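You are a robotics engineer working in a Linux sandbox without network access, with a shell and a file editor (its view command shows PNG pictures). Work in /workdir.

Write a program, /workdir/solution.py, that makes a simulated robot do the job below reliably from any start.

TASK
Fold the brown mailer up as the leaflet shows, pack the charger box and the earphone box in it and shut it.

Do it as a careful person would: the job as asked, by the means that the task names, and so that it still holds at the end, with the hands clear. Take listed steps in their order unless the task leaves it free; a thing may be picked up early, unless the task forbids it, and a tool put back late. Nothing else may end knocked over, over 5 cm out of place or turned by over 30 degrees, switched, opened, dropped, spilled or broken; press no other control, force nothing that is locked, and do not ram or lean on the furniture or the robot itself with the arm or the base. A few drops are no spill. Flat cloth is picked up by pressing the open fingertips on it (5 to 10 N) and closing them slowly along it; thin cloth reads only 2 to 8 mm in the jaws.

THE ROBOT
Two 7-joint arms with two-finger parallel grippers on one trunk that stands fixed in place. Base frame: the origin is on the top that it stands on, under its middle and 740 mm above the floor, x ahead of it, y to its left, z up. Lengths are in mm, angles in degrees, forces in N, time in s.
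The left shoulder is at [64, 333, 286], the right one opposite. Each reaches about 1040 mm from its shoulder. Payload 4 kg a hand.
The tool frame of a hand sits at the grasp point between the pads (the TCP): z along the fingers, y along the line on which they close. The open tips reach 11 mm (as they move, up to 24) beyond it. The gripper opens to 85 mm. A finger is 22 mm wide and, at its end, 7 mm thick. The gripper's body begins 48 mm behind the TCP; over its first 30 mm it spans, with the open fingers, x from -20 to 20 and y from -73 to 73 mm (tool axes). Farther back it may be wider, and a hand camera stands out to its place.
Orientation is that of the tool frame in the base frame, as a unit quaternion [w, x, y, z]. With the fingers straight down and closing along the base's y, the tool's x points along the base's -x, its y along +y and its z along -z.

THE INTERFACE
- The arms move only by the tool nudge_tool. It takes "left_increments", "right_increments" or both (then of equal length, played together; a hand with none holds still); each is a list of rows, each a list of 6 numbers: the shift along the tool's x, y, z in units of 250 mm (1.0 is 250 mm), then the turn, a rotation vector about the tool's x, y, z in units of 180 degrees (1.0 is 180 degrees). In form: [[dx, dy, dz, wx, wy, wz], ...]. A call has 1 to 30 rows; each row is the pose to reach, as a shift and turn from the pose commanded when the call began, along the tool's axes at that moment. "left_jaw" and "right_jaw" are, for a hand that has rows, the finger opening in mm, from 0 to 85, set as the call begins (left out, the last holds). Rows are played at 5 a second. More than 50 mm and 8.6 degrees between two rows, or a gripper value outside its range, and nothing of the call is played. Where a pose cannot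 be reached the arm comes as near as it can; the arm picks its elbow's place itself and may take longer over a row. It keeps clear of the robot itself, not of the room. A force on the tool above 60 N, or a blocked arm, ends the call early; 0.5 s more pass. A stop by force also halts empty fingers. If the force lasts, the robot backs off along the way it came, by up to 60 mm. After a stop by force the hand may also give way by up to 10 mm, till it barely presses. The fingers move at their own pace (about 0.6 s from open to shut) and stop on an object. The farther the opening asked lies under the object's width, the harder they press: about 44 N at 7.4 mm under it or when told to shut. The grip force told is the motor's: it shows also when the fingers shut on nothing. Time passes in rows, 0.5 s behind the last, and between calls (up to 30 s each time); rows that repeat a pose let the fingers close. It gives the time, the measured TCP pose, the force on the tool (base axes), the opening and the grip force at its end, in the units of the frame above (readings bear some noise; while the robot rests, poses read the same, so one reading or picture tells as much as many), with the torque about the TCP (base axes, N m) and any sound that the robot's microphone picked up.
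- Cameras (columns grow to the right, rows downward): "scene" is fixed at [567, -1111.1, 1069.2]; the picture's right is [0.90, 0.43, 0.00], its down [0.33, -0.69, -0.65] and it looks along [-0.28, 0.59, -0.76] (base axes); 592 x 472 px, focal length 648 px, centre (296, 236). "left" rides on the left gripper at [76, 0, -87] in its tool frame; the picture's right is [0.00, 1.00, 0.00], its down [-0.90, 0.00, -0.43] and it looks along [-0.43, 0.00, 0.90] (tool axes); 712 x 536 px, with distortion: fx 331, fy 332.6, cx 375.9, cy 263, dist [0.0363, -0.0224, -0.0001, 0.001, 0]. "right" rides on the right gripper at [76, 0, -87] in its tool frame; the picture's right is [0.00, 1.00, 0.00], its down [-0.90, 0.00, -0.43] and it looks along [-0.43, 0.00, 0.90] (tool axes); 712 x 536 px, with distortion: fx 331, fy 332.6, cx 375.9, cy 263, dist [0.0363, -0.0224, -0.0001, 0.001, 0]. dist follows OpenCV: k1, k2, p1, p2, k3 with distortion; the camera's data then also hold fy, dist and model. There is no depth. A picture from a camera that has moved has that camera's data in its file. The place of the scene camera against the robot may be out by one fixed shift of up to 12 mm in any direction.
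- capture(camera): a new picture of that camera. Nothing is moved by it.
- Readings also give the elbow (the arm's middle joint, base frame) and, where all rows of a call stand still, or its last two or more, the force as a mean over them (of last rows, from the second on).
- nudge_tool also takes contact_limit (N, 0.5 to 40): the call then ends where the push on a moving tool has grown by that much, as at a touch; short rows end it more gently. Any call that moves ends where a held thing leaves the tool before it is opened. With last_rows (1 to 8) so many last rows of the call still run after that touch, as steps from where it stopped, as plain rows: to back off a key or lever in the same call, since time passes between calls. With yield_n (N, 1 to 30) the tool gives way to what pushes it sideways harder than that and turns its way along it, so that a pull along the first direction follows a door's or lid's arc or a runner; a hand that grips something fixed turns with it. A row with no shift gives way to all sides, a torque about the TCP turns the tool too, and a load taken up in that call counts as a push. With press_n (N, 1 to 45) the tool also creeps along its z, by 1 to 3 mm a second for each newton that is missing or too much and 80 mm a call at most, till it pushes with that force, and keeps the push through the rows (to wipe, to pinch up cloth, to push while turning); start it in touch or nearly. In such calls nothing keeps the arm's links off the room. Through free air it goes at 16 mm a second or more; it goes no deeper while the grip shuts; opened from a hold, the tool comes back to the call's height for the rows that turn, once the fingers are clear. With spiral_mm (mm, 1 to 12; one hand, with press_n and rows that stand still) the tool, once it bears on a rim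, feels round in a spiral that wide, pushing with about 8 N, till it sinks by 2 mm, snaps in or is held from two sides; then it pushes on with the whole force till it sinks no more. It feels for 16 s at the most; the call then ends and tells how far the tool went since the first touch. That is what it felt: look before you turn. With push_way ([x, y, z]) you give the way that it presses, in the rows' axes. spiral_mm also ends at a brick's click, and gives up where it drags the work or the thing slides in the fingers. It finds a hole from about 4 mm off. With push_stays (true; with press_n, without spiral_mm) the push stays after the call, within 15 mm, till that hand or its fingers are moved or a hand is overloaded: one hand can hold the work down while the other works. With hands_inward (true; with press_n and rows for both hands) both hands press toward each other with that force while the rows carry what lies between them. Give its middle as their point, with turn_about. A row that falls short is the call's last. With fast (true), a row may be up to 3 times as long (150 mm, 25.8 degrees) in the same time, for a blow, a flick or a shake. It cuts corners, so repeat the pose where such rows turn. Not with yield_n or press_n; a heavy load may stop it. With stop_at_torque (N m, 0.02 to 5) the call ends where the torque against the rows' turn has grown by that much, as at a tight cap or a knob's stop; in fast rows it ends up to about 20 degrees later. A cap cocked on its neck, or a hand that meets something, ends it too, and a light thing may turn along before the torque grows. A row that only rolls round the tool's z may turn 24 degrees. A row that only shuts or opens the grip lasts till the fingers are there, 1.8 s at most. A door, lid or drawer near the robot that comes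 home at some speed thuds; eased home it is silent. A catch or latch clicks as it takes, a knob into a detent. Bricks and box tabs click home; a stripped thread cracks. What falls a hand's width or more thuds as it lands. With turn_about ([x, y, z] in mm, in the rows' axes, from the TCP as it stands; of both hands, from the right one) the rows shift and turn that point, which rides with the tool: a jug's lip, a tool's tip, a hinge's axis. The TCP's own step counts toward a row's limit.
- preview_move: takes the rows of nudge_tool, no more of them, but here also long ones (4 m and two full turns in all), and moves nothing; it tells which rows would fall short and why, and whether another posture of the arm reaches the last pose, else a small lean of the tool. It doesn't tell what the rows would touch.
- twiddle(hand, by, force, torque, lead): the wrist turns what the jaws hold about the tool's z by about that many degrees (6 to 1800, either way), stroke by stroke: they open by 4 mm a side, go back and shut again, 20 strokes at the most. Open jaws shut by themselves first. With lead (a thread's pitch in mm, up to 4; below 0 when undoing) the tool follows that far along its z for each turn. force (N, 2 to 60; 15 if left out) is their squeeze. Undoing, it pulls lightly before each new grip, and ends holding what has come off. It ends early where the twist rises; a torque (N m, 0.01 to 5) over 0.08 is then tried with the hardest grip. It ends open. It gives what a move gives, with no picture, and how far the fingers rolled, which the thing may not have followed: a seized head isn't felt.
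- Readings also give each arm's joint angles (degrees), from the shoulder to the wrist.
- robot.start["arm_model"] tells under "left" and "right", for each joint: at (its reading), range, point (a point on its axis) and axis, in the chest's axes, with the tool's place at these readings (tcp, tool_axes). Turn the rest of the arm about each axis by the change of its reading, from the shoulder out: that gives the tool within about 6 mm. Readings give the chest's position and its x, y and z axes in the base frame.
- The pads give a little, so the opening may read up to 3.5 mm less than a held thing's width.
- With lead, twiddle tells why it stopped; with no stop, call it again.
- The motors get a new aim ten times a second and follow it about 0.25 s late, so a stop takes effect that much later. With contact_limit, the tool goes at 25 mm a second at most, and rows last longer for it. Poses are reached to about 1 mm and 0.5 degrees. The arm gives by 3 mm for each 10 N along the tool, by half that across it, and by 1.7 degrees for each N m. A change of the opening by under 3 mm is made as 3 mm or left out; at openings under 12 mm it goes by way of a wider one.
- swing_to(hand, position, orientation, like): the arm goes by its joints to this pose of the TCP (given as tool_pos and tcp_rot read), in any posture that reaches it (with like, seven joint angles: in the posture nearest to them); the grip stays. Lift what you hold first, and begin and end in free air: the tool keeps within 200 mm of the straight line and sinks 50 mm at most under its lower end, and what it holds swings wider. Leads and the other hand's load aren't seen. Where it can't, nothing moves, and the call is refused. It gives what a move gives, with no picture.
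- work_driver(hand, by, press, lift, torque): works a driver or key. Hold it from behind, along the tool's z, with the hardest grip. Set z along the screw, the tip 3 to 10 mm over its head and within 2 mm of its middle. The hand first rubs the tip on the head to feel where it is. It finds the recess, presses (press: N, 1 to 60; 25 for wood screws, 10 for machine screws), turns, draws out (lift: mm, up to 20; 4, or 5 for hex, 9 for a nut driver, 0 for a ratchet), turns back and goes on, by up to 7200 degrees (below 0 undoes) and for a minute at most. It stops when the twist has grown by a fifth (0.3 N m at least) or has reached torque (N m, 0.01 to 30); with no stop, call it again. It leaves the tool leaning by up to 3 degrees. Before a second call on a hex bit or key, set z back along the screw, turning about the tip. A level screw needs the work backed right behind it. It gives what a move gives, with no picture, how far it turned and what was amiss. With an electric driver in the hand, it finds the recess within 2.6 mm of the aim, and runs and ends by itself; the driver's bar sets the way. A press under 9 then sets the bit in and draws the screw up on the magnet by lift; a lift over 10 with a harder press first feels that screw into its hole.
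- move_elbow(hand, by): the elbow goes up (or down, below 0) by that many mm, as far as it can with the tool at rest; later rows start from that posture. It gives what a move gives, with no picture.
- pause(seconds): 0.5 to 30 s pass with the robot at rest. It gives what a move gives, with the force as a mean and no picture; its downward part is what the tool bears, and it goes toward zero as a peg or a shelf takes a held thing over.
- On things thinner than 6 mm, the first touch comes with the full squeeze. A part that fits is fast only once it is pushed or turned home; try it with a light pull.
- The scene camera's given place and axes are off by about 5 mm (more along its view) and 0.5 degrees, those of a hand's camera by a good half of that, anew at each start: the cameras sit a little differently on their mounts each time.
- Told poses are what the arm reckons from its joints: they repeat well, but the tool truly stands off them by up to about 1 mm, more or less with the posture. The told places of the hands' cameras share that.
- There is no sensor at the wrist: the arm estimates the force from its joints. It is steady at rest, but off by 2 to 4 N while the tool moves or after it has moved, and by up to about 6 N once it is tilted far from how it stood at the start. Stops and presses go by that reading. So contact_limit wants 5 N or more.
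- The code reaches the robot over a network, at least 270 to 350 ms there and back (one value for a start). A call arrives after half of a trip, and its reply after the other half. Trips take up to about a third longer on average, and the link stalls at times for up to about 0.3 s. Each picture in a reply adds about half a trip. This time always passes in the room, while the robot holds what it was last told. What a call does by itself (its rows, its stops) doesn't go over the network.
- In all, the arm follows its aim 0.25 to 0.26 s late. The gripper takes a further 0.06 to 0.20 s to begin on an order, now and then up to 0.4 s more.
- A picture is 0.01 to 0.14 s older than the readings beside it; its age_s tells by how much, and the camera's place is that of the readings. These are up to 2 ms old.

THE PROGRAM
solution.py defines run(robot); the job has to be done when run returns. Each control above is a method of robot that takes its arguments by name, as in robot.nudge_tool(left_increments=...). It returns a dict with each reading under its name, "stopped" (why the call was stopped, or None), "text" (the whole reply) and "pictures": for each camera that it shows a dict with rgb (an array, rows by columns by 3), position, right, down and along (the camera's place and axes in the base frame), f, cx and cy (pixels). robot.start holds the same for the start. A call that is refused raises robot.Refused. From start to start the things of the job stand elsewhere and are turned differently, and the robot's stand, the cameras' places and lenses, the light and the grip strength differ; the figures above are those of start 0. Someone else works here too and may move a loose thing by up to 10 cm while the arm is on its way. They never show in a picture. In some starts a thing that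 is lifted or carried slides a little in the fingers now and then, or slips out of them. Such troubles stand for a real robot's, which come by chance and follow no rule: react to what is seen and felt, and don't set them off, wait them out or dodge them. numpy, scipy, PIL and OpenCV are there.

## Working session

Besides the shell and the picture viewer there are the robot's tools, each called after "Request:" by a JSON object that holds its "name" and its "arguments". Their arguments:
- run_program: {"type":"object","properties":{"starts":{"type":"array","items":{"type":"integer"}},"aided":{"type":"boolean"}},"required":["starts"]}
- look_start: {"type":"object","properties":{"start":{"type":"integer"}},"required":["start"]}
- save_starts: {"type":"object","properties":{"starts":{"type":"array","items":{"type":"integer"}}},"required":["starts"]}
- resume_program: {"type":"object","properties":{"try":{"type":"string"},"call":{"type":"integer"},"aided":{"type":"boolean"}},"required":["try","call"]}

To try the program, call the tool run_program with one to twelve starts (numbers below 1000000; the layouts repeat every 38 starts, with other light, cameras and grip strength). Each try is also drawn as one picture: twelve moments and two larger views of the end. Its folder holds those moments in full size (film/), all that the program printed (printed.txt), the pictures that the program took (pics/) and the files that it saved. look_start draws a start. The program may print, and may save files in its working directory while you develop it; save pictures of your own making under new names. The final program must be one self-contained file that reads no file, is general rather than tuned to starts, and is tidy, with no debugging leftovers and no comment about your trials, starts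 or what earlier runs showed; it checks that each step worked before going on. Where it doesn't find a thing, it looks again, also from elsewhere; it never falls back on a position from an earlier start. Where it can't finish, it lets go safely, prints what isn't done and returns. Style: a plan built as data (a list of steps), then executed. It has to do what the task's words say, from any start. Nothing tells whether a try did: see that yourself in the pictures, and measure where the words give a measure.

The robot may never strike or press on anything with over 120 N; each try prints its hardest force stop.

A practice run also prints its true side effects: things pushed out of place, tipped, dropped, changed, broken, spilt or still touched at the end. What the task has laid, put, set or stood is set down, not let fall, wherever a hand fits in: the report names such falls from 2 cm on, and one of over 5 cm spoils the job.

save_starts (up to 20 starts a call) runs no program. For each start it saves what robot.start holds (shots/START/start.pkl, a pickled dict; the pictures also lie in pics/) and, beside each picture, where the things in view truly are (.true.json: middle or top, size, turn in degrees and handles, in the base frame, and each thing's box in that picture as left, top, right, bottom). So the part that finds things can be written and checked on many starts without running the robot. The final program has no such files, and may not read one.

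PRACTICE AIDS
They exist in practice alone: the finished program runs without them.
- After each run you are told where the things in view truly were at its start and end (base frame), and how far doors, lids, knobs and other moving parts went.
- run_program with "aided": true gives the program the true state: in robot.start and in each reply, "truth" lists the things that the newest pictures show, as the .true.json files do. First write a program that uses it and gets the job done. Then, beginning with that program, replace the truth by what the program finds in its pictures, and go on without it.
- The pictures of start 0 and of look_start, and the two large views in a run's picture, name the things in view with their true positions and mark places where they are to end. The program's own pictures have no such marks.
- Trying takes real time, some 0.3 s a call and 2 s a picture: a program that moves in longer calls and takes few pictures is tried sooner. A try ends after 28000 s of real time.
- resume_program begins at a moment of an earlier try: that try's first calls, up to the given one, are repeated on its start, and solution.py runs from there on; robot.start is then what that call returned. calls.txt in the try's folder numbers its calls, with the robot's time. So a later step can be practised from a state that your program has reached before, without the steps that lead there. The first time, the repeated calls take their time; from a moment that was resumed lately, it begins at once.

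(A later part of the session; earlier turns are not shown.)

```bash
cd /workdir; cat src/p1_robot.py src/p2_world.py
```

```text
"""Fold the brown mailer, pack the charger box and the earphone box, and shut it.

Lengths are in mm and angles in degrees.  A hand's pose is seven numbers: the place of the
closed fingertips (x, y, z), the heading of the tool's x axis, the lean of the tool's body
away from the vertical (toward x, toward y) and the opening of the jaws.
"""
import itertools
from dataclasses import dataclass, field

import cv2
import numpy as np
from scipy.optimize import least_squares
from scipy.sparse import coo_matrix
from scipy.sparse.csgraph import dijkstra
from scipy.spatial import ConvexHull
from scipy.spatial.transform import Rotation

# ---------------------------------------------------------------- geometry

X, Y, Z, YAW, LEAN_X, LEAN_Y, JAW = range(7)
UP = np.array([0.0, 0.0, 1.0])


def sin(angle):
    return np.sin(np.radians(angle))


def cos(angle):
    return np.cos(np.radians(angle))


def heading(x, y):
    return np.degrees(np.arctan2(y, x))


def wrap(angle):
    return (angle + 180.0) % 360.0 - 180.0


def norm(vectors):
    return np.sqrt(np.einsum("...i,...i", vectors, vectors))


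def stack(*parts):
    return np.stack(np.broadcast_arrays(*parts), -1).astype(float)


def turned(xy, angle):
    c, s = cos(angle), sin(angle)
    return stack(c * xy[..., 0] - s * xy[..., 1], s * xy[..., 0] + c * xy[..., 1])


def to_base(place, points):
    """Points given in the frame of a place on the table (x, y, heading), in the base frame."""
    xy = turned(points, place[..., 2]) + place[..., :2]
    return stack(xy[..., 0], xy[..., 1], points[..., 2])


def to_local(place, points):
    xy = turned(points[..., :2] - place[..., :2], -place[..., 2])
    return stack(xy[..., 0], xy[..., 1], points[..., 2])


def pose(x, y, z, yaw, lean=0.0, toward=0.0, jaw=0.0):
    return stack(x, y, z, yaw, lean * cos(toward), lean * sin(toward), jaw)


def placed(place, poses):
    """Hand poses given in the frame of a place, in the base frame."""
    tip = to_base(place, poses[..., :3])
    lean = turned(poses[..., LEAN_X:JAW], place[..., 2])
    return stack(tip[..., 0], tip[..., 1], tip[..., 2], poses[..., YAW] + place[..., 2],
                 lean[..., 0], lean[..., 1], poses[..., JAW])


def shifted(poses, x=0.0, y=0.0, z=0.0):
    return poses + np.array([x, y, z, 0, 0, 0, 0])


def with_jaw(poses, jaw):
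    poses = poses.copy()
    poses[..., JAW] = jaw
    return poses


def hand_axes(poses):
    """The tool's x axis, its side and its way from the fingertips to the wrist, as rows."""
    lean = np.hypot(poses[..., LEAN_X], poses[..., LEAN_Y])
    toward = heading(poses[..., LEAN_X], poses[..., LEAN_Y])
    up = stack(sin(lean) * cos(toward), sin(lean) * sin(toward), cos(lean))
    ahead = stack(cos(toward) * cos(lean), sin(toward) * cos(lean), -sin(lean))
    aside = stack(-sin(toward), cos(toward), 0.0)
    c, s = cos(poses[..., YAW] - toward)[..., None], sin(poses[..., YAW] - toward)[..., None]
    return np.stack([c * ahead + s * aside, c * aside - s * ahead, up], -2)


def tool_frame(hand_pose):
    """The TCP and the rotation matrix of the tool frame."""
    x, side, up = hand_axes(hand_pose)
    return hand_pose[:3] + TIP * up, np.stack([x, -side, -up], 1)


def pose_of(tcp, quaternion, jaw):
    matrix = Rotation.from_quat(np.roll(quaternion, -1)).as_matrix()
    up = -matrix[:, 2]
    lean, toward = np.degrees(np.arccos(min(up[2], 1.0))), heading(up[0], up[1])
    unturned = hand_axes(pose(0, 0, 0, 0, lean, toward))
    yaw = heading(matrix[:, 0] @ unturned[0], matrix[:, 0] @ unturned[1])
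    return pose(*(np.asarray(tcp) - TIP * up), yaw, lean, toward, jaw)


def box_gap(points, low, high):
    """Signed distance from points to an axis-aligned box."""
    out = np.maximum(low - points, points - high)
    return norm(np.maximum(out, 0.0)) + np.minimum(out.max(-1), 0.0)


def rod_gap(points, start, end):
    along = end - start
    share = np.clip((points - start) @ along / (along @ along), 0.0, 1.0)
    return norm(points - start - share[..., None] * along)


# ---------------------------------------------------------------- the robot's body

HANDS = ("left", "right")
OTHER = {"left": "right", "right": "left"}
SIGN = {"left": 1.0, "right": -1.0}
SHOULDER = {hand: np.array([60.0, 330.0 * SIGN[hand], 286.0]) for hand in HANDS}
UPPER_ARM, FOREARM, HAND_LENGTH = 421.0, 314.0, 335.0
TIP = 24.0                                  # from the TCP to the closed fingertips

# Balls that cover a hand: x, side, height, radius, sideways shift for each mm of opening.
HAND_BALLS = np.array(
    [(0, s * y, h, r, s * k) for s in (1, -1) for y, h, r, k in (
        (1, 13, 13, 0.53), (4, 34, 14, 0.5), (22, 60, 18, 0.3), (41, 86, 20, 0.1),
        (22, 108, 24, 0.05))]
    + [(80, 0, 122, 23, 0), (52, 0, 140, 18, 0), (58, 22, 175, 25, 0), (58, -22, 175, 25, 0),
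       (-42, 0, 124, 22, 0), (0, 0, 148, 42, 0), (0, 0, 192, 42, 0), (0, 0, 238, 42, 0),
       (0, 0, 286, 45, 0), (0, 0, 335, 50, 0)], float)
FOREARM_SHARES = np.array([0.25, 0.5, 0.75, 1.0])
UPPER_ARM_SHARES = np.array([0.2, 0.4, 0.6, 0.8])
RADII = np.r_[HAND_BALLS[:, 3], 46, 46, 48, 58, 50, 50, 50, 50]
IN_HAND = len(HAND_BALLS)
ELBOW = IN_HAND + len(FOREARM_SHARES) - 1

# Rods that cover what stands still: start, end, radius.
STAND = [(np.array(a, float), np.array(b, float), r) for a, b, r in (
    ((60, 330, 0), (60, 330, 290), 52), ((60, -330, 0), (60, -330, 290), 52),
    ((0, 0, 0), (0, 0, 50), 48), ((-70, 0, 95), (42, 0, 95), 32),
    ((-10, 0, 90), (-125, 0, 620), 24), ((-90, 0, 680), (-60, 0, 690), 80))]


def hand_balls(poses, axes=None):
    axes = hand_axes(poses) if axes is None else axes
    spread = HAND_BALLS[:, 1] + HAND_BALLS[:, 4] * poses[..., JAW, None]
    return poses[..., None, :3] + stack(HAND_BALLS[:, 0], spread, HAND_BALLS[:, 2]) @ axes


def posture(hand, poses):
    """With the elbow up: the arm's balls, its room to the joints' limits, its last joint."""
    axes = hand_axes(poses)
    up = axes[..., 2, :]
    wrist = poses[..., :3] + HAND_LENGTH * up
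    span = wrist - SHOULDER[hand]
    length = norm(span)
    way = heading(span[..., 0], span[..., 1])
    out = np.hypot(span[..., 0], span[..., 1])
    bend = (UPPER_ARM ** 2 + length ** 2 - FOREARM ** 2) / (2 * UPPER_ARM * length)
    rise = heading(out, span[..., 2]) + np.degrees(np.arccos(np.clip(bend, -1, 1)))
    elbow = SHOULDER[hand] + UPPER_ARM * stack(cos(rise) * cos(way), cos(rise) * sin(way),
                                               sin(rise))
    forearm = (wrist - elbow) / norm(wrist - elbow)[..., None]
    across = stack(-sin(way), cos(way), 0.0)
    tilt = -(up * forearm).sum(-1)
    joint6 = np.degrees(np.arccos(np.clip(tilt, -1, 1)))
    joint5 = heading(-(up * np.cross(across, forearm)).sum(-1), -(up * across).sum(-1))
    joint7 = heading((axes[..., 0, :] * forearm).sum(-1), (axes[..., 1, :] * forearm).sum(-1))
    room = np.min([length - 250, 728 - length, out - 110, 2 * (114 - joint6), 3 * (joint6 - 6),
                   115 - np.abs(joint5), 1.5 * (170 - np.abs(joint7))], 0)
    balls = np.concatenate([
        hand_balls(poses, axes),
        wrist[..., None, :] + FOREARM_SHARES[:, None] * (elbow - wrist)[..., None, :],
        elbow[..., None, :] + UPPER_ARM_SHARES[:, None] * (SHOULDER[hand] - elbow)[..., None, :]],
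        -2)
    return balls, room, joint7


def stand_gap(balls):
    """The gap from an arm's hand and forearm to the arms' bases and the mast."""
    moving = slice(0, IN_HAND + len(FOREARM_SHARES))
    return np.min([(rod_gap(balls[..., moving, :], a, b) - RADII[moving]).min(-1) - r
                   for a, b, r in STAND], 0)


def mutual_gap(one, other):
    square = ((one ** 2).sum(-1)[..., :, None] + (other ** 2).sum(-1)[..., None, :]
              - 2 * one @ np.swapaxes(other, -1, -2))
    gaps = np.sqrt(np.maximum(square, 0.0))
    return (gaps - RADII[:one.shape[-2], None] - RADII[:other.shape[-2]]).min((-1, -2))


def way_from_base(hand, poses):
    wrist = poses[..., :3] + HAND_LENGTH * hand_axes(poses)[..., 2, :] - SHOULDER[hand]
    return heading(wrist[..., 0], wrist[..., 1])


def unwound(hand, hand_pose, twist=None):
    """The same pose, its heading counted so that the wrist's dead angle is never crossed."""
    hand_pose = hand_pose.copy()
    twist = posture(hand, hand_pose)[2] if twist is None else twist
    near = way_from_base(hand, hand_pose) - twist
    hand_pose[YAW] = near + wrap(hand_pose[YAW] - near)
    return hand_pose


def steps_between(start, end, step, turn):
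    change = end - start
    return int(np.ceil(max(norm(change[:3]) / step, norm(change[LEAN_X:JAW]) / turn,
                           norm(change[YAW:JAW]) / turn, 1e-6)))


def dense(keys, step=45.0, turn=8.0):
    """Poses along straight lines through the keys, without the first key."""
    path = []
    for start, end in zip(keys, keys[1:]):
        count = steps_between(start, end, step, turn)
        path += [start + (end - start) * (k + 1) / count for k in range(count)]


class Halt(Exception):
    """The step at hand can't go on."""


class Arms:
    """Plays hand poses on the robot and keeps track of what each hand was last told."""

    def __init__(self, robot):
        self.robot = robot
        self.reading = robot.start
        self.told = {hand: self.measured(hand) for hand in HANDS}
        for hand in HANDS:
            self.told[hand][JAW] = min(self.told[hand][JAW], 85.0)
        self.sounds = []

    def measured(self, hand):
        found = pose_of(self.reading[hand + "_tool_pos"], self.reading[hand + "_tcp_rot"],
                        self.gap(hand))
        return unwound(hand, found, SIGN[hand] * self.reading[hand + "_joint angles"][6])

    def gap(self, hand):
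        return self.reading[hand + "_finger_gap"]

    def force(self, hand):
        return np.array(self.reading[hand + "_contact_force"])

    def lag(self, hand):
        """How far the fingertips are kept from where they were told to be."""
        return (self.told[hand] - self.measured(hand))[:3]

    def settle(self, hand):
        """In free air, count from where the hand truly is."""
        self.told[hand][:JAW] = self.measured(hand)[:JAW]

    def take(self, reply):
        self.reading = reply
        if reply.get("sound"):
            self.sounds.append(str(reply["sound"]))

    def rows(self, hand, path):
        tcp, matrix = tool_frame(self.told[hand])
        frames = [tool_frame(p) for p in path]
        return [np.r_[(p - tcp) @ matrix / 250,
                      Rotation.from_matrix(matrix.T @ m).as_rotvec() / np.pi].tolist()
                for p, m in frames]

    def play(self, paths, **options):
        """Play dense paths, one a hand.  Returns why they were stopped, or None."""
        count = max(len(path) for path in paths.values())
        paths = {hand: path[np.minimum(np.arange(count), len(path) - 1)]
                 for hand, path in paths.items()}
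        start = 0
        while start < count:
            end = min(start + 30, count)
            for hand, path in paths.items():
                same = ((path[start:end, JAW] == path[start, JAW])
                        & (np.abs(path[start:end, YAW] - path[start, YAW]) < 140))
                end = start + (len(same) if same.all() else int(same.argmin()))
            call = dict(options)
            for hand, path in paths.items():
                call[hand + "_increments"] = self.rows(hand, path[start:end])
                if path[start, JAW] != self.told[hand][JAW]:
                    call[hand + "_jaw"] = float(path[start, JAW])
            self.take(self.robot.nudge_tool(**call))
            for hand, path in paths.items():
                self.told[hand] = path[end - 1].copy()
                if self.reading["stopped"] or f"{hand} hand out of reach" in self.reading["text"]:
                    self.settle(hand)
            if self.reading["stopped"]:
                return self.reading["stopped"]
            start = end
        return None

    def path(self, hand, keys, step=45.0, turn=8.0):
        """A dense path from the hand's pose through the keys; the jaws change at once."""
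        path, last = [], self.told[hand]
        for key in np.reshape(keys, (-1, 7)):
            key = unwound(hand, key)
            path.append(with_jaw(dense([last, key], step, turn), key[JAW]))
            last = key
        return np.concatenate(path)

    def move(self, hand, keys, step=45.0, turn=8.0, **options):
        return self.play({hand: self.path(hand, keys, step, turn)}, **options)

    def push(self, hand, keys, way, force, **options):
        """Go through the keys while pushing that way with that force."""
        way = tool_frame(self.told[hand])[1].T @ way
        stopped = self.move(hand, keys, press_n=force, push_way=way.tolist(), **options)
        self.settle(hand)
        return stopped

    def wait(self, seconds):
        self.take(self.robot.pause(seconds=seconds))


# ---------------------------------------------------------------- the things
# The mailer's own frame: u to the right, v toward the lid, from the middle of its floor.

@dataclass
class Panel:
    parent: str
    hinge: np.ndarray       # a point of its crease on the flat blank
    outward: float          # heading from the crease to its free end
    outline: np.ndarray

    def __post_init__(self):
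        self.hinge = np.array([*self.hinge, CARD / 2])
        self.outline = np.array([(u, v, CARD / 2) for u, v in self.outline], float)
        self.sides = ConvexHull(self.outline[:, :2]).equations

    def gap(self, points):
        """Distance from points, given on the flat blank, to the panel."""
        aside = (points[..., :2] @ self.sides[:, :2].T + self.sides[:, 2]).max(-1)
        return np.hypot(np.maximum(aside, 0), points[..., 2] - CARD / 2) - CARD / 2


def mirrored(half):
    return half + [(-u, v) for u, v in reversed(half)]


def blank():
    """The panels of the flat blank, parents first."""
    panels = {
        "floor": Panel("", (0, 0), 0, mirrored([(98.3, -56.5), (98.3, 56.5)])),
        "front wall": Panel("floor", (0, -56.5), -90, mirrored(
            [(0, -109), (7, -112), (10, -119), (95, -119), (95, -56.5)])),
        "back wall": Panel("floor", (0, 56.5), 90, mirrored([(95, 56.5), (95, 119.4)])),
        "lid": Panel("back wall", (0, 119.4), 90, mirrored([(86.9, 119.4), (86.9, 228.9)])),
        "flap": Panel("lid", (0, 228.9), 90, mirrored(
            [(84, 228.9), (84, 268), (79, 280), (67, 285)]))}
    ear = [(95, 59), (145, 59), (145, 102), (123, 117), (95, 117)]
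    for side, s in SIDES.items():
        def add(name, parent, hinge, outline):
            panels[f"{side} {name}"] = Panel(parent, (s * hinge, 0), 90 - 90 * s,
                                             [(s * u, v) for u, v in outline])
        add("front ear", "front wall", 95, [(u, -v) for u, v in ear])
        add("back ear", "back wall", 95, ear)
        add("wing", "lid", 86.9, [(86.9, 121), (100, 124.4), (117, 136.4), (132, 154.4),
                                  (143, 171.4), (143, 203), (86.9, 222)])
        add("outer wall", "floor", 98.3, [(98.3, -57), (161.3, -57), (161.3, 57), (98.3, 57)])
        add("wall top", f"{side} outer wall", 161.3,
            [(161.3, -54), (168.2, -54), (168.2, 54), (161.3, 54)])
        add("inner wall", f"{side} wall top", 168.2,
            [(168.2, -53), (230, -51), (230, 51), (168.2, 53)])
    return panels


CARD = 3.0
SIDES = {"left": -1, "right": 1}
PANELS = blank()
FLAT = {name: 0.0 for name in PANELS}
BOXES = {"charger box": np.array([98.0, 52.0, 20.0]), "earphone box": np.array([78.0, 50.0, 18.0])}
TABLE = np.array([700.0, 375.0])            # half sizes; the wall runs along its +y edge
LEAFLET = np.array([210.0, 96.5, 265.0])    # half sizes and height; it faces -y
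LEAFLET_RAKE = 26.8                         # its board leans back by this much


def panel_frames(folds):
    """For each panel, the rotation and shift that take it from the flat blank to its place."""
    frames = {"": (np.eye(3), np.zeros(3))}
    for name, panel in PANELS.items():
        axis = np.array([sin(panel.outward), -cos(panel.outward), 0.0])
        turn = cv2.Rodrigues(axis * np.radians(folds[name]))[0]
        matrix, shift = frames[panel.parent]
        frames[name] = matrix @ turn, matrix @ (panel.hinge - turn @ panel.hinge) + shift
    return frames


def outlines(folds):
    frames = panel_frames(folds)
    return {name: panel.outline @ frames[name][0].T + frames[name][1]
            for name, panel in PANELS.items()}


def card_gap(balls, folds, names=PANELS):
    """The gap from each ball, given in the mailer's frame, to those panels."""
    frames = panel_frames(folds)
    return np.min([PANELS[name].gap((balls - frames[name][1]) @ frames[name][0])
                   for name in names], 0) - RADII[:balls.shape[-2]]


def card_points(folds):
    """Points all round the panels' edges."""
    points = []
    for outline in outlines(folds).values():
        for a, b in zip(outline, np.roll(outline, -1, 0)):
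            points += list(np.linspace(a, b, int(norm(b - a) // 35) + 1, endpoint=False))
    return thinned(np.array(points), 18)


def thinned(points, spacing):
    return points[np.unique(np.round(points / spacing), axis=0, return_index=True)[1]]


@dataclass
class Scene:
    """Where things stand; each place is x, y and a heading."""
    table: np.ndarray = None
    leaflet: np.ndarray = None
    mailer: np.ndarray = None
    folds: dict = field(default_factory=FLAT.copy)
    boxes: dict = field(default_factory=dict)       # those that lie on the table
    packed: list = field(default_factory=list)

    def room_gap(self, points):
        """Distance from points to the wall and the leaflet."""
        gap = TABLE[1] - to_local(self.table, points)[..., 1]
        if self.leaflet is None:
            return gap
        p = to_local(self.leaflet, points)
        board = p[..., 2] * sin(LEAFLET_RAKE) - (p[..., 1] + LEAFLET[1]) * cos(LEAFLET_RAKE)
        return np.minimum(gap, np.maximum(board, box_gap(p, -LEAFLET, LEAFLET)))

    def box_gap(self, points, name):
        half = BOXES[name] * [0.5, 0.5, 1.0]
        return box_gap(to_local(self.boxes[name], points), -half, half)

    def inset(self, points):
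        """How far points lie within the table's edges."""
        return (TABLE - np.abs(to_local(self.table, points)[..., :2])).min(-1)

    def reach(self, hand, poses):
        """For poses of a hand: its arm's balls, the room that it has, its last joint."""
        balls, room, twist = posture(hand, poses)
        near = room > -15
        some = balls[near]
        room[near] = np.min([room[near], stand_gap(some) - 8,
                             (self.room_gap(some) - RADII).min(-1) - 8], 0)
        return balls, room, twist
```

```bash
cd /workdir; cat src/p3_steps.py
```

```text
# ---------------------------------------------------------------- the steps of the job
# All poses here are in the mailer's frame.  One hand works, the other holds the card down.

@dataclass
class Stroke:
    keys: np.ndarray
    step: float = 12.0      # mm a row
    dwell: float = 0.0      # seconds to stay at its end
    bears: float = 0.0      # the force with which it bears on an edge of the card
    toward: float = 0.0     # the heading of that force
    exact: bool = False     # whether to make up at its end for what the arms give way

    def __post_init__(self):
        self.keys = np.reshape(self.keys, (-1, 7))


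@dataclass
class Fold:
    """A step that folds panels: the ways to work it, and where the card may be held."""
    name: str
    ways: list              # each a list of strokes that begins and ends in free air
    holds: np.ndarray
    sets: dict              # the angles at which it leaves its panels
    passes: list = ()       # angles on the way, of which the holding hand keeps clear
    spare: list = ()        # panels of which the working hand keeps clear
    line: tuple = None      # the heading of its hardest push, and how far aside it may be held

    def prepare(self, before):
        """Work out which ways go with which holds, given the folds made before."""
        self.before, self.after = before, {**before, **self.sets}
        paths = [dense(np.concatenate([s.keys for s in way]), 25, 15) for way in self.ways]
        self.samples = np.array([path[spread_out(path, 6)] for path in paths])
        holding = hand_balls(self.holds)
        coming = hand_balls(np.array([drawn_back(self.holds, by) for by in range(0, 81, 16)]))
        clear = np.min(
            [holding_gap(coming, self.holds, before, PANELS).min(0)]
            + [holding_gap(holding, self.holds, {**before, **angles}, PANELS)
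               for angles in (self.sets, *self.passes)], 0)
        self.fits = np.array([mutual_gap(hand_balls(path)[:, None], holding).min(0)
                              for path in paths]) - ARMS_APART
        if self.spare:
            self.fits = np.minimum(self.fits, [
                [5 * card_gap(hand_balls(path), before, self.spare).min() + 30] for path in paths])
        aside = np.zeros(self.fits.shape)
        if self.line:
            offsets = turned(self.holds - np.array([way[1].keys[0] for way in self.ways])[:, None],
                             -self.line[0])[..., 1]
            aside = np.where(pinches(self.holds), 20, 36 * np.abs(offsets) / self.line[1])
        self.fits = np.minimum(self.fits, np.minimum(5 * clear + 5, 4 * (44 - aside)))
        ways, holds = self.fits.max(1) > 0, self.fits.max(0) > 0
        self.ways = [way for way, good in zip(self.ways, ways) if good]
        self.samples, self.holds = self.samples[ways], self.holds[holds]
        self.fits = self.fits[ways][:, holds]
        self.awkward = 0.05 * (2 * norm(self.samples[..., LEAN_X:JAW]).min(-1)[:, None]
                               + norm(self.holds[:, LEAN_X:JAW]) + aside[ways][:, holds])

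    def rooms(self, scene, places):
        return best_ways(scene, self, places)[:, 0]


ARMS_APART = 14.0
HOLD_FORCE, HOLD_OPENING = 34.0, 44.0
GRIP_HEIGHT, GRIP_OPENING = 26.0, 34.0
WALL_BEND, WALL_DWELL = 148.0, 12.0     # a wall bent over this far springs back to upright


def spread_out(path, count):
    """Indices of a few poses that stand for a whole path."""
    marks = hand_balls(path)[:, [0, -1]].reshape(len(path), -1)
    chosen = [int(path[:, Z].argmin())]
    while len(chosen) < count:
        chosen.append(int(norm(marks[:, None] - marks[chosen]).min(1).argmax()))
    return sorted(chosen)


def pinches(holds):
    return holds[..., Z] > GRIP_HEIGHT / 2


def holding_gap(balls, holds, folds, names):
    """The gap from a holding hand to the raised panels, but for the one that it pinches."""
    raised = [name for name, outline in outlines(folds).items()
              if name in names and outline[:, 2].max() > 8]
    return np.min([card_gap(balls, folds, [name]).min(-1)
                   + 99 * (pinches(holds) & (name == "front wall")) for name in raised]
                  + [np.full(balls.shape[:-2], 99.0)], 0)


def drawn_back(poses, by):
    """The same poses, drawn back along the tool."""
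    poses = poses.copy()
    poses[..., :3] += by * hand_axes(poses)[..., 2, :]
    return poses


def holds_at(spots, leans=None, opening=HOLD_OPENING):
    """Poses that set both parted fingertips on the card, with the hand leaning all ways."""
    leans = leans or [(lean, toward) for lean in (0, 16, 30)
                      for toward in range(0, 360 if lean else 180, 30)]
    return np.array([pose(u, v, 8 * sin(lean) - 1, toward + yaw, lean, toward, opening)
                     for u, v in spots for lean, toward in leans for yaw in (0, 180)])


def grips_on(name, spots, leans):
    """Poses that pinch the upright front wall or flap, leaning along it."""
    v = PANELS[name].hinge[1]
    return np.array([pose(u, v, GRIP_HEIGHT, yaw, lean, 0, GRIP_OPENING) for u in spots
                     for lean in leans for yaw in (0, 180)])


def holds_in_tray(s):
    """Holds at one end of the tray: on its floor, or by its front wall."""
    return np.r_[holds_at([(s * 30, -5), (s * 60, -5)]),
                 grips_on("front wall", (s * 25, s * 52), s * np.array([-10, 0, 12, 24, 36]))]


def pressing(hand, hold, depth):
    """The pose to ask for so that the arm, giving way by that depth, bears straight down."""
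    outward = hold[:2] - SHOULDER[hand][:2]
    return shifted(hold, *(-0.3 * depth * outward / norm(outward)), -depth)


@dataclass
class Blade:
    """The shut fingers set across a crease; they touch the card with their inner edge."""
    origin: tuple           # a point of the crease
    outward: float
    camera_out: bool
    along: float            # lean along the crease

    def at(self, out, z, lean=0.0):
        """The pose with that edge so far out from the crease, the hand leaning outward."""
        tilt = turned(stack(lean, self.along), self.outward)
        key = stack(0, 0, 0, self.outward + (0 if self.camera_out else 180),
                    tilt[..., 0], tilt[..., 1], 0)
        across = hand_axes(key)[..., 0, :] * (1 if self.camera_out else -1)
        edge = to_base(np.array([*self.origin, self.outward]), stack(out, 0, z))
        tip = edge + 11 * across + UP * 7 * abs(sin(self.along))
        return key * np.ones(tip.shape[:-1] + (1,)) + np.pad(tip, [(0, 0)] * (tip.ndim - 1) + [(0, 4)])

    def on(self, angle, radius, lean=0.0):
        """The pose with that edge on the underside of a panel folded to that angle."""
        return self.at(*underside(angle, radius), lean)


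def underside(angle, radius):
    return (radius * cos(angle) + CARD / 2 * sin(angle),
            radius * sin(angle) + CARD / 2 * (1 - cos(angle)))


def blades(origins, outward, alongs=(-20, 0, 20)):
    return [Blade(origin, outward, camera_out, along) for origin in origins
            for camera_out in (True, False) for along in alongs]


def pick_up(blade, length, angle, force):
    """Strokes that lift a flat panel by friction, let it sink back and get the fingers under."""
    turn = np.r_[0, 0, 0, 0, 1, 2, 4, np.arange(7, angle + 1, 3.5)]
    clear = length + 10
    return [Stroke([blade.at(clear, 45), blade.at(clear, 10)], 30),
            Stroke([blade.at(clear, -1), blade.at(length, -1)], 4),
            Stroke(shifted(blade.on(turn, length), z=-1), bears=force, toward=blade.outward + 180),
            Stroke([blade.at(clear, 16), blade.at(clear, 2), blade.at(length - 3, 2)], 10)]


def crease(blade, length, force, most, dwell, lean):
    """Fold a flat panel over to that angle and let it spring back."""
    rising, over = np.arange(20, 91, 10), np.linspace(90, most, 10)
    out, z = underside(rising, length)
    back = np.linspace(most, 80, 6)
    leaning = lambda angle: lean * np.clip((angle - 80) / 50, 0, 1)
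    return pick_up(blade, length, 38.5, force) + [
        Stroke(np.r_[blade.at(out - 2, z - 14), blade.on(over, length - 13, leaning(over))],
               12, dwell, exact=True),
        Stroke(np.r_[blade.on(back, length - 13, leaning(back)),
                     [blade.at(length, length - 13), blade.at(length, length + 30)]], 18)]


def crease_step(name, length, force, spots, most, dwell, rest, held):
    panel = PANELS[name]
    origins = [panel.hinge[:2] + spot for spot in np.array(spots, float)]
    ways = [crease(blade, length, force, most, dwell, lean)
            for blade in blades(origins, panel.outward) for lean in (0, 18)[:1 + (most > 120)]]
    return Fold(name, ways, holds_at(held), {name: rest}, [{name: 120}, {name: most}],
                line=(panel.outward, 32))


def flap_step():
    return crease_step("flap", 56, 13, [(-35, 0), (0, 0), (35, 0)], 108, 0, 55,
                       [(u, 145) for u in (-30, 0, 30)])


def front_step():
    step = crease_step("front wall", 62.5, 14, [(-32, 0), (32, 0)], WALL_BEND, WALL_DWELL, 90,
                       [(u, 25) for u in (-30, 0, 30)])
    step.sets.update({f"{side} front ear": -15 for side in SIDES})
    return step


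def holds_on_sides():
    """Holds on the flat side panels, beyond the sweep of the wings."""
    return np.concatenate([
        holds_at([(s * 168, 0), (s * 188, 0)], [(0, 0)] + [
            (lean, 90 - 90 * s + turn) for lean in (14, 28) for turn in (-45, 0, 45)], 62)
        for s in SIDES.values()])


def raise_step():
    """Draw the lid up by its flap, so that the back wall stays raised."""
    ways = []
    for s, along, yaw in itertools.product(SIDES.values(), (-24, -12, 0, 12), (0, 180)):
        def grip(angle, jaw=0.0):
            lean = -0.25 * np.asarray(angle, float)
            return stack(s * 50, 56.5 + 171.5 * cos(angle) + GRIP_HEIGHT * sin(lean),
                         171.5 * sin(angle) + GRIP_HEIGHT * cos(lean), yaw, s * along, lean, jaw)
        start, end = grip(0, GRIP_OPENING), grip(50, GRIP_OPENING)
        edge = shifted(drawn_back(start, 16), y=28)
        ways.append([Stroke([drawn_back(edge, 42), edge, start], 15), Stroke(grip(0)),
                     Stroke(grip(np.linspace(8, 98, 11)), 14, 4), Stroke(grip([82, 66, 50]), 20),
                     Stroke(end), Stroke(drawn_back(end, 60), 20)])
    return Fold("lid", ways, holds_on_sides(), {"back wall": 48, "flap": 45}, [{"back wall": 98}],
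                line=(90, 135))


def back_step():
    """Get behind the back wall and push it over, lid and all."""
    turn = np.linspace(75, WALL_BEND, 10)
    push, radial = stack(0, -sin(turn), cos(turn)), stack(0, cos(turn), sin(turn))
    ways = []
    for s, along, yaw in itertools.product(SIDES.values(), (-24, -12, 0, 12), (0, 180)):
        arc = stack(0, 0, 0, yaw, s * along, np.interp(turn, (85, WALL_BEND), (34, 10)), 0)
        arc = touching(arc, [s * 72, 56.5, CARD / 2] + 52 * radial, push)
        behind = shifted(arc[0], y=62, z=-26)
        ways.append([Stroke([shifted(behind, y=45, z=45), behind], 25),
                     Stroke(arc, 12, WALL_DWELL, exact=True),
                     Stroke([*arc[::-1], shifted(arc[0], y=30, z=45)], 16)])
    sets = {"back wall": 90, **{f"{side} back ear": -15 for side in SIDES}}
    return Fold("back wall", ways, holds_on_sides(), sets,
                [{"back wall": angle} for angle in (70, 110, 130, WALL_BEND)], line=(90, 120))


FINGERS = np.array([(x, y, h) for x in (-11, 11) for y, h in
                    ((7, 0), (-7, 0), (13, 6), (-13, 6), (13, 30), (-13, 30))], float)


def touching(poses, spots, ways):
    """These poses, moved so that the shut fingers push the card that way at those spots."""
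    width = (FINGERS @ hand_axes(poses) * ways[..., None, :]).sum(-1).max(-1) + CARD / 2
    poses[..., :3] = spots - ways * width[..., None]
    return poses


def swing_step(name, radius, height, most, spare):
    """Push an ear or a wing round its upright crease."""
    hinge = PANELS[name].hinge
    s, e = np.sign(hinge[X]), -1 if "front" in name else 1
    turn = np.r_[np.arange(-50, 150, 20), most]
    push = stack(-s * sin(turn), -e * cos(turn), 0)
    spot = stack(hinge[X] + s * radius * cos(turn), e * (56.5 - radius * sin(turn)), height)
    out, along = 90 - 90 * s, -90 * e
    swing = lambda share: np.interp(turn, (20, 150), (out, out + share * wrap(along - out)))
    leans = [(0, 0), (18, out), (18, 90), (18, -90), (20, swing(1)), (28, swing(1))]
    arcs = [pose(0 * turn, 0, 0, yaw, lean, toward)
            for yaw in range(0, 360, 45) for lean, toward in leans]
    arcs += [pose(0, 0, 0, swing(roll) + yaw, lean, swing(share))
             for lean in (26, 34) for share in (0.75, 1) for roll in (0.5, 1) for yaw in (-25, 0, 25)]
    ways = []
    for arc in arcs:
        arc = touching(arc, spot, push)
        away = shifted(arc[6], s * 8)
        ways.append([Stroke([drawn_back(arc[0], 65), arc[0]], 30), Stroke(arc, 12, 2),
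                     Stroke([*arc[:6:-1], away, drawn_back(away, 65)], 20)])
    return Fold(name, ways, holds_in_tray(-s), {name: 90}, spare=spare)


def ear_step(side, end):
    return swing_step(f"{side} {end} ear", 36, 27, 162, ["lid", "flap", f"{side} wing"])


def wing_step(side):
    return swing_step(f"{side} wing", 44, 122, 164, ["lid", "flap"])


def side_step(side):
    """Lift a side, curl it over the ears and push it down inside till its tabs click."""
    s = SIDES[side]
    outer = np.array([2, 8, 18, 30, 45, 62, 78, 86, 89, 90])
    inner = np.array([20, 35, 48, 60, 70, 74, 74, 78, 84, 92])
    top, end = outer + inner / 2, outer + inner
    out, z = underside(end, np.interp(end, (89, 90, 180), (62, 48, 42)))
    out = out + 63 * cos(outer) + 6.9 * cos(top) - 66.4 - 2 * (end < 90)
    z = z + 63 * sin(outer) + 6.9 * sin(top) - 14 * (end < 90)
    ways = []
    for blade in blades([(s * 164.7, 0)], 90 - 90 * s, (-8 * s, -12 * s, -16 * s)):
        inside = lambda u, height: blade.at(u - 22 - 164.7, height, -4)
        ways.append(pick_up(blade, 65.3, 49, 8) + [
            Stroke([*blade.at(out, z), inside(70, 42), inside(76, 24), inside(93, 17)], 9, 0.5),
            Stroke([inside(74, 18), inside(70, 100)], 25)])
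        for stroke in ways[-1]:     # high up, the hand leans clear of the flap
            stroke.keys[:, LEAN_Y] -= 0.14 * np.maximum(stroke.keys[:, Z] - 30, 0)
    names = [f"{side} {part}" for part in ("outer wall", "wall top", "inner wall")]
    return Fold(f"{side} side", ways, holds_in_tray(-s), dict.fromkeys(names, 90),
                spare=["lid", "flap", f"{side} wing"], line=(0, 32))
```

```bash
cd /workdir; cat src/p4_planner.py src/p6_job.py
```

```text
# ---------------------------------------------------------------- where and how to work

AMPLE = 30.0                # room beyond this counts for little
ENOUGH = 8.0                # with this much room a step is done where the mailer lies
MOVE_COST, GRIP_COST = 700.0, 400.0
GRID_AXES = np.arange(80, 681, 40.0), np.arange(-720, 721, 40.0), np.arange(-180, 180, 15.0)
GRID = np.stack(np.meshgrid(*GRID_AXES, indexing="ij"), -1).reshape(-1, 3)
GRID_SHAPE = tuple(len(axis) for axis in GRID_AXES)
FLOOR_CORNERS = PANELS["floor"].outline * [0.8, 0.8, 1]


def in_chunks(function, items, size):
    parts = [function(items[k:k + size]) for k in range(0, max(len(items), 1), size)]
    return np.concatenate(parts)


def lying_room(scene, places, points):
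    """The room that card with these edge points has at each place."""
    raised = points[points[:, 2] > 8]

    def room(some):
        gaps = [scene.room_gap(to_base(some[:, None], points)).min(-1) - 12,
                scene.inset(to_base(some[:, None], FLOOR_CORNERS)).min(-1)]
        upright = to_base(some[:, None], raised)
        return np.min(gaps + [rod_gap(upright, a, b).min(-1, initial=999) - r - 8
                              for a, b, r in STAND[:5]], 0)
    return in_chunks(room, places, 2000)


def swept_card(step):
    """Edge points of the card on its way through a step."""
    states = [{name: angle + share * (step.after[name] - angle)
               for name, angle in step.before.items()} for share in (0, 0.2, 0.6, 1)]
    return thinned(np.concatenate([card_points(folds) for folds in states]), 24)


def best_ways(scene, step, places, held=None):
    """For each place: room, working hand, way and hold.  A hold already taken is favoured."""
    def best(some):
        found = np.zeros((len(some), 4))
        found[:, 0] = -99
        for index, hand in enumerate(HANDS):
            work, work_room, twist = scene.reach(hand, placed(some[:, None, None], step.samples))
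            work_room = np.where(np.ptp(twist, axis=-1) < 180, work_room.min(-1), -99)
            rows = np.flatnonzero(work_room.max(-1) > -10)
            holds = placed(some[rows, None], step.holds)
            hold, hold_room, _ = scene.reach(OTHER[hand], holds)
            hold_room = np.minimum(hold_room, scene.inset(holds[..., :3]) - 12)
            rooms = np.broadcast_arrays(work_room[rows, :, None], hold_room[:, None], step.fits)
            merit = (np.minimum(np.min(rooms, 0), AMPLE)
                     + 0.02 * np.minimum(rooms, 70).sum(0) - step.awkward)
            if held is not None and held[0] == OTHER[hand]:
                merit = merit + 12 * ((norm(step.holds - held[1]) < 1) & (merit > ENOUGH))
            merit = merit.reshape(len(rows), step.fits.size)
            top = np.argsort(-merit, -1)[:, :8 if len(places) > 1 else 200]
            ways, takes = np.unravel_index(top, step.fits.shape)
            line = np.arange(len(rows))[:, None]
            apart = mutual_gap(work[rows[:, None], ways], hold[line, takes, None]).min(-1)
            merit = merit[line, top] - np.maximum(AMPLE - apart + ARMS_APART, 0) + np.maximum(
                AMPLE - step.fits[ways, takes], 0)
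            pick = line[:, 0], merit.argmax(-1)
            better = merit[pick] > found[rows, 0]
            found[rows[better]] = stack(merit[pick], index, ways[pick], takes[pick])[better]
        return found

    found = np.zeros((len(places), 4))
    found[:, 0] = np.minimum(lying_room(scene, places, swept_card(step)), 99)
    rows = np.flatnonzero(found[:, 0] > -10)
    lying = found[rows, 0]
    found[rows] = in_chunks(best, places[rows], 60)
    found[rows, 0] = np.minimum(found[rows, 0], 2 * lying + 6)
    return found


def cost_of(room):
    return np.where(room > 0, 0.6 * np.maximum(AMPLE - room, 0) ** 2, np.inf)


def within_reach(scene):
    spans = np.array([norm(GRID[:, :2] - SHOULDER[hand][:2]) for hand in HANDS])
    return (spans.max(0) < 900) & (spans.min(0) > 150) & (scene.inset(GRID * [1, 1, 0]) > 45)


def outlook(scene, steps):
    """For each step and each place of the grid, what it costs to do it there and go on."""
    rows = np.flatnonzero(within_reach(scene))
    costs, onward = {}, np.zeros(len(GRID))
    for step in reversed(steps):
        cost = np.full(len(GRID), np.inf)
        cost[rows] = cost_of(step.rooms(scene, GRID[rows]))
        costs[step.name] = cost + onward
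        onward = np.minimum(costs[step.name], min(costs[step.name].min() + MOVE_COST, 1e5))
    return costs


def handles(folds):
    """The grips by which the mailer can be drawn over the table: (hand, pose) each."""
    names = ["front wall"] if folds["front wall"] > 40 else ["flap"] if folds["flap"] > 40 else []
    return [(hand, grip) for name in names for hand in HANDS
            for grip in grips_on(name, (0,), (-26, 0, 26))]


def drag_room(scene, hand, grip, places, points):
    _, room, twist = scene.reach(hand, placed(places, grip))
    return np.minimum(room, lying_room(scene, places, points) + 5), twist


def between(start, end, step=20.0, turn=6.0):
    count = int(max(norm(end[:2] - start[:2]) / step, abs(end[2] - start[2]) / turn)) + 1
    return np.linspace(start, end, count + 1)


def plan_drag(scene, costs):
    """The legs, (hand, grip, places) each, that take the mailer to the best place in reach."""
    grips, points = handles(scene.folds), card_points(scene.folds)
    rows = np.flatnonzero(scene.inset(GRID * [1, 1, 0]) > 45)
    lying = lying_room(scene, GRID[rows], points)
    rows, lying = rows[lying > 0], lying[lying > 0]
    count, places = len(rows), GRID[rows]
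    index = np.full(len(GRID), -1)
    index[rows] = np.arange(count)
    index = np.pad(index.reshape(GRID_SHAPE), ((1, 1), (1, 1), (0, 0)), constant_values=-1)
    pairs = np.concatenate([stack(index, np.roll(index, shift, (0, 1, 2))).reshape(-1, 2)
                            for shift in itertools.product((-1, 0, 1), repeat=3) if any(shift)])
    a, b = pairs[pairs.min(1) >= 0].astype(int).T
    length = lambda p, q: np.hypot(norm(p[..., :2] - q[..., :2]), 1.5 * wrap(p[..., 2] - q[..., 2]))
    source, first = count * (len(grips) + 1), length(places, scene.mailer)
    edges = []
    for layer, (hand, grip) in enumerate(grips, 1):
        _, room, twist = scene.reach(hand, placed(places, grip))
        worry = 0.4 * (1 + (np.maximum(AMPLE - np.minimum(room, lying), 0) / 12) ** 2)
        good = (room[a] > 3) & (room[b] > 3) & (np.abs(twist[a] - twist[b]) < 60)
        nodes, free = layer * count + np.arange(count), np.flatnonzero(room > 3)
        edges += [stack(nodes[a], nodes[b], length(places[a], places[b]) * worry[b])[good],
                  stack(nodes, np.arange(count), 1.0)[free],
                  stack(np.arange(count), nodes, GRIP_COST + 150 * worry)[free]]
        _, here, twist_here = scene.reach(hand, placed(scene.mailer[None], grip))
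        if here[0] > 0:
            near = free[(first[free] < 75) & (np.abs(twist[free] - twist_here) < 60)]
            edges.append(stack(source, nodes[near], first[near] + cost_of(here[0]) + 1))
    edges = np.concatenate(edges) if edges else np.zeros((0, 3))
    graph = coo_matrix((edges[:, 2], edges[:, :2].astype(int).T), (source + 1, source + 1))
    distance, previous = dijkstra(graph.tocsr(), indices=source, return_predecessors=True)
    total = distance[:count] + costs[rows]
    if not np.isfinite(total).any():
        raise Halt("there is no place within reach at which to go on")
    chain = [int(total.argmin())]
    while previous[chain[0]] != source:
        chain.insert(0, previous[chain[0]])
    legs, start = [], scene.mailer
    for layer, nodes in itertools.groupby(chain, lambda node: node // count):
        if layer:
            way = np.array([start] + [places[node % count] for node in nodes])
            way[:, 2] = np.unwrap(way[:, 2], period=360)
            legs.append((*grips[layer - 1], straightened(scene, *grips[layer - 1], way, points)))
            start = way[-1]
    return legs


def straightened(scene, hand, grip, way, points):
    """The way with its corners cut wherever that leaves as much room."""
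    rooms = drag_room(scene, hand, grip, way, points)[0]
    kept = [0]
    while kept[-1] < len(way) - 1:
        for end in range(len(way) - 1, kept[-1], -1):
            room, twist = drag_room(scene, hand, grip, between(way[kept[-1]], way[end]), points)
            if (room.min() > min(rooms[kept[-1]:end + 1].min() - 2, 20)
                    and np.abs(np.diff(twist)).max() < 60):
                break
        kept.append(end)
    return np.concatenate([between(way[i], way[j])[1:] for i, j in zip(kept, kept[1:])])


def rest_poses(hand):
    """Poses high up, all round the arm's base."""
    way = np.arange(-120, 121, 20.0)
    return np.concatenate([
        pose(SHOULDER[hand][0] + out * cos(way), SHOULDER[hand][1] + out * sin(way), z, way + yaw)
        for out, z in ((300, 400), (380, 300)) for yaw in (-80, 0, 80)])


def path_room(scene, hand, path, other, load=0.0):
    """The room along a path through free air; other holds the balls of the other arm."""
    balls, room, twist = scene.reach(hand, path)
    smooth = np.abs(np.diff(twist, prepend=twist[0])) < 90
    gaps = [np.where(smooth, room, -99), path[:, Z] - load - 4,
            mutual_gap(balls, other) - ARMS_APART]
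    low = balls[:, :IN_HAND]
    if scene.mailer is not None:
        gaps.append(card_gap(to_local(scene.mailer, low), scene.folds).min(-1) - 8)
        if load:
            under = to_local(scene.mailer, path[:, None, :3])
            gaps.append(card_gap(under, scene.folds)[:, 0] + RADII[0] - 58)
    gaps += [(scene.box_gap(low, name) - RADII[:IN_HAND]).min(-1) - 5 - load for name in scene.boxes]
    return np.min(gaps, 0)


def plan_route(scene, hand, start, goal, other, load=0.0):
    """A dense path through free air, or None."""
    def raised(key, z):
        return shifted(key, z=max(z - key[Z], 0))

    def candidates():
        yield []
        for z in (110, 190, 270, 350):
            yield [raised(start, z), raised(goal, z)]
            yield [drawn_back(start, max(z - start[Z], 0)), drawn_back(goal, max(z - goal[Z], 0))]
        rests = rest_poses(hand)
        rests = rests[scene.reach(hand, rests)[1] > 10]
        rests = np.array([unwound(hand, key) for key in rests])
        for via in rests[np.argsort(norm((rests - start)[:, :4]) + norm((rests - goal)[:, :4]))][:24]:
            for z in (150, 280):
                yield [drawn_back(start, max(z - start[Z], 0)), via,
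                       drawn_back(goal, max(z - goal[Z], 0))]
        chance = np.random.default_rng(0)
        for _ in range(250):
            offsets = chance.normal(size=(2, 7)) * [70, 70, 70, 25, 10, 10, 0]
            yield [drawn_back(start, 50), raised(start, 200) + offsets[0],
                   raised(goal, 200) + offsets[1], drawn_back(goal, 50)]

    goal, best = unwound(hand, goal), (-4.0, None)
    for vias in candidates():
        keys = with_jaw(np.array([start, *vias, goal]), max(start[JAW], goal[JAW]))
        path = np.r_[keys[:1], dense(keys, 22, 8)]
        room = path_room(scene, hand, path, other, load)
        ramp = 2.0 * np.arange(len(path)) - 2
        spare = (room - np.minimum(10, np.minimum(room[0] + ramp, room[-1] + ramp[::-1]))).min()
        if spare > best[0]:
            best = spare, with_jaw(dense(keys), goal[JAW])
        if spare >= 0:
            break
    return best[1]


# ---------------------------------------------------------------- doing the job

class Hands:
    """Moves the hands about the scene and holds the mailer."""

    def __init__(self, robot):
        self.arms, self.scene = Arms(robot), Scene()
        self.held = None    # the hand that holds the mailer, and its pose in the mailer's frame

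    def holds(self, hand):
        return self.held is not None and self.held[0] == hand

    def body(self, hand):
        return posture(hand, self.arms.told[hand])[0]

    def route(self, hand, goal, load=0.0):
        return plan_route(self.scene, hand, self.arms.told[hand], goal, self.body(OTHER[hand]), load)

    def follow(self, hand, route):
        stopped = self.arms.play({hand: route})
        if not stopped and norm(self.body(hand)[ELBOW] - self.arms.reading[hand + "_elbow"]) > 70:
            self.arms.take(self.arms.robot.move_elbow(hand=hand, by=200))
        self.arms.settle(hand)
        if stopped or norm((self.arms.told[hand] - route[-1])[:3]) > 10:
            raise Halt(f"the {hand} hand didn't get through: {stopped or 'it fell short'}")

    def make_room(self, hand, poses, always=False):
        """Take this hand out of the way of those poses of the other hand."""
        other = posture(OTHER[hand], np.reshape(poses, (-1, 7)))[0]
        if not always and mutual_gap(other, self.body(hand)).min() > 45:
            return
        rests = np.array([unwound(hand, key) for key in rest_poses(hand)])
        rests[:, JAW] = self.arms.told[hand][JAW]
        balls, room, _ = self.scene.reach(hand, rests)
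        apart = mutual_gap(balls[:, None], other).min(-1)
        merit = (3 * np.minimum(room, 30) + np.minimum(apart, 200 if always else 90)
                 - 0.1 * norm((rests - self.arms.told[hand])[:, :4]))
        for index in [k for k in np.argsort(-merit) if room[k] > 5][:5]:
            route = self.route(hand, rests[index])
            if route is not None:
                return self.follow(hand, route)

    def travel(self, hand, goal, load=0.0):
        """Go through free air; the other hand makes room if it is free to."""
        other, free = OTHER[hand], not self.holds(OTHER[hand])
        if free:
            self.make_room(other, goal)
        route = self.route(hand, goal, load)
        if route is None and free:
            self.make_room(other, dense([self.arms.told[hand], unwound(hand, goal)], 60, 30), True)
            route = self.route(hand, goal, load)
        if route is None:
            raise Halt(f"there is no clear way for the {hand} hand")
        self.follow(hand, route)

    def at(self, poses):
        return placed(self.scene.mailer, poses)

    def way_in(self, hold):
        """The poses that lead down to a hold; a pinch comes over its panel's edge."""
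        if not pinches(hold):
            return np.array([drawn_back(hold, 80), drawn_back(hold, 8)])
        name = "front wall" if hold[Y] < 0 else "flap"
        out, z = underside(self.scene.folds[name], 58)
        out *= np.sign(hold[Y])
        edge = shifted(drawn_back(hold, max(z - 8 - hold[Z], 1)), y=out)
        return np.array([drawn_back(edge, 42), edge, hold])

    def take_hold(self, hand, hold):
        if self.holds(hand) and norm(self.held[1] - hold) < 1:
            return
        self.let_go()
        way = self.at(self.way_in(hold))
        self.make_room(OTHER[hand], way)
        self.travel(hand, way[0])
        self.held = hand, hold
        self.arms.move(hand, way[1:], 15)
        if pinches(hold):
            self.arms.move(hand, with_jaw(way[-1], 0))
            good = 0.5 < self.arms.gap(hand) < 8
        else:
            free, depth, borne = self.arms.force(hand), 9.0, 0.0
            for _ in range(6):
                if self.arms.move(hand, pressing(hand, self.at(hold), depth), 3):
                    continue
                borne = (self.arms.force(hand) - free)[2]
                if not 3 < borne < HOLD_FORCE - 5:
                    break
                depth = min(depth * HOLD_FORCE / borne, depth + 12)
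            good = borne > HOLD_FORCE / 2
        if not good:
            raise Halt(f"the {hand} hand didn't get hold of the mailer")

    def let_go(self):
        if self.held is None:
            return
        (hand, hold), self.held = self.held, None
        here = self.arms.told[hand]
        if pinches(hold):
            self.arms.move(hand, with_jaw(here, hold[JAW]))
        way = self.at(self.way_in(hold))
        for _ in range(2):
            if not self.arms.move(hand, way[::-1], 20):
                break

    def drag(self, hand, grip, places):
        self.take_hold(hand, grip)
        path = with_jaw(placed(places, grip), 0)
        self.make_room(OTHER[hand], path)
        stopped = self.arms.move(hand, path)
        self.scene.mailer = places[-1]
        if stopped:
            raise Halt(f"the mailer didn't come along: {stopped}")

    def lift_edge(self, hand, stroke):
        """Bear on a panel's edge, lift it and draw off.  Returns what went wrong, or None."""
        keys, toward = self.at(stroke.keys), self.scene.mailer[2] + stroke.toward
        way = stack(cos(toward), sin(toward), 0)
        stopped = self.arms.push(hand, keys, way, stroke.bears)
        beyond = (self.arms.told[hand] - keys[-1])[:3] @ way
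        log('   edge beyond %.1f' % beyond, self.arms.told[hand][:3] - keys[-1][:3])
        self.arms.move(hand, shifted(self.arms.told[hand], *(-(30 + beyond) * way)), 10)
        self.arms.settle(hand)
        return stopped or ("the card's edge slipped off the fingers" if beyond > 18 else None)

    def make_up(self, hand, keys):
        """Push on along the last stretch till the hand is truly at its end."""
        way = (keys[-1] - keys[-2])[:3] / norm((keys[-1] - keys[-2])[:3])
        for _ in range(3):
            short = (keys[-1] - self.arms.measured(hand))[:3] @ way
            log('   short %.1f' % short)
            if short < 0.7 or self.arms.move(hand, shifted(self.arms.told[hand], *(short * way)), 8):
                break

    def work(self, hand, strokes):
        self.travel(hand, self.at(strokes[0].keys[0]))
        for stroke in strokes:
            if not stroke.bears:
                trouble = self.arms.move(hand, self.at(stroke.keys), stroke.step)
            else:
                trouble = self.lift_edge(hand, stroke)
            if trouble:
                self.arms.move(hand, drawn_back(self.arms.told[hand], 40))
                raise Halt(trouble)
            if stroke.exact:
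                self.make_up(hand, self.at(stroke.keys))
            if stroke.dwell:
                self.arms.wait(stroke.dwell)
```

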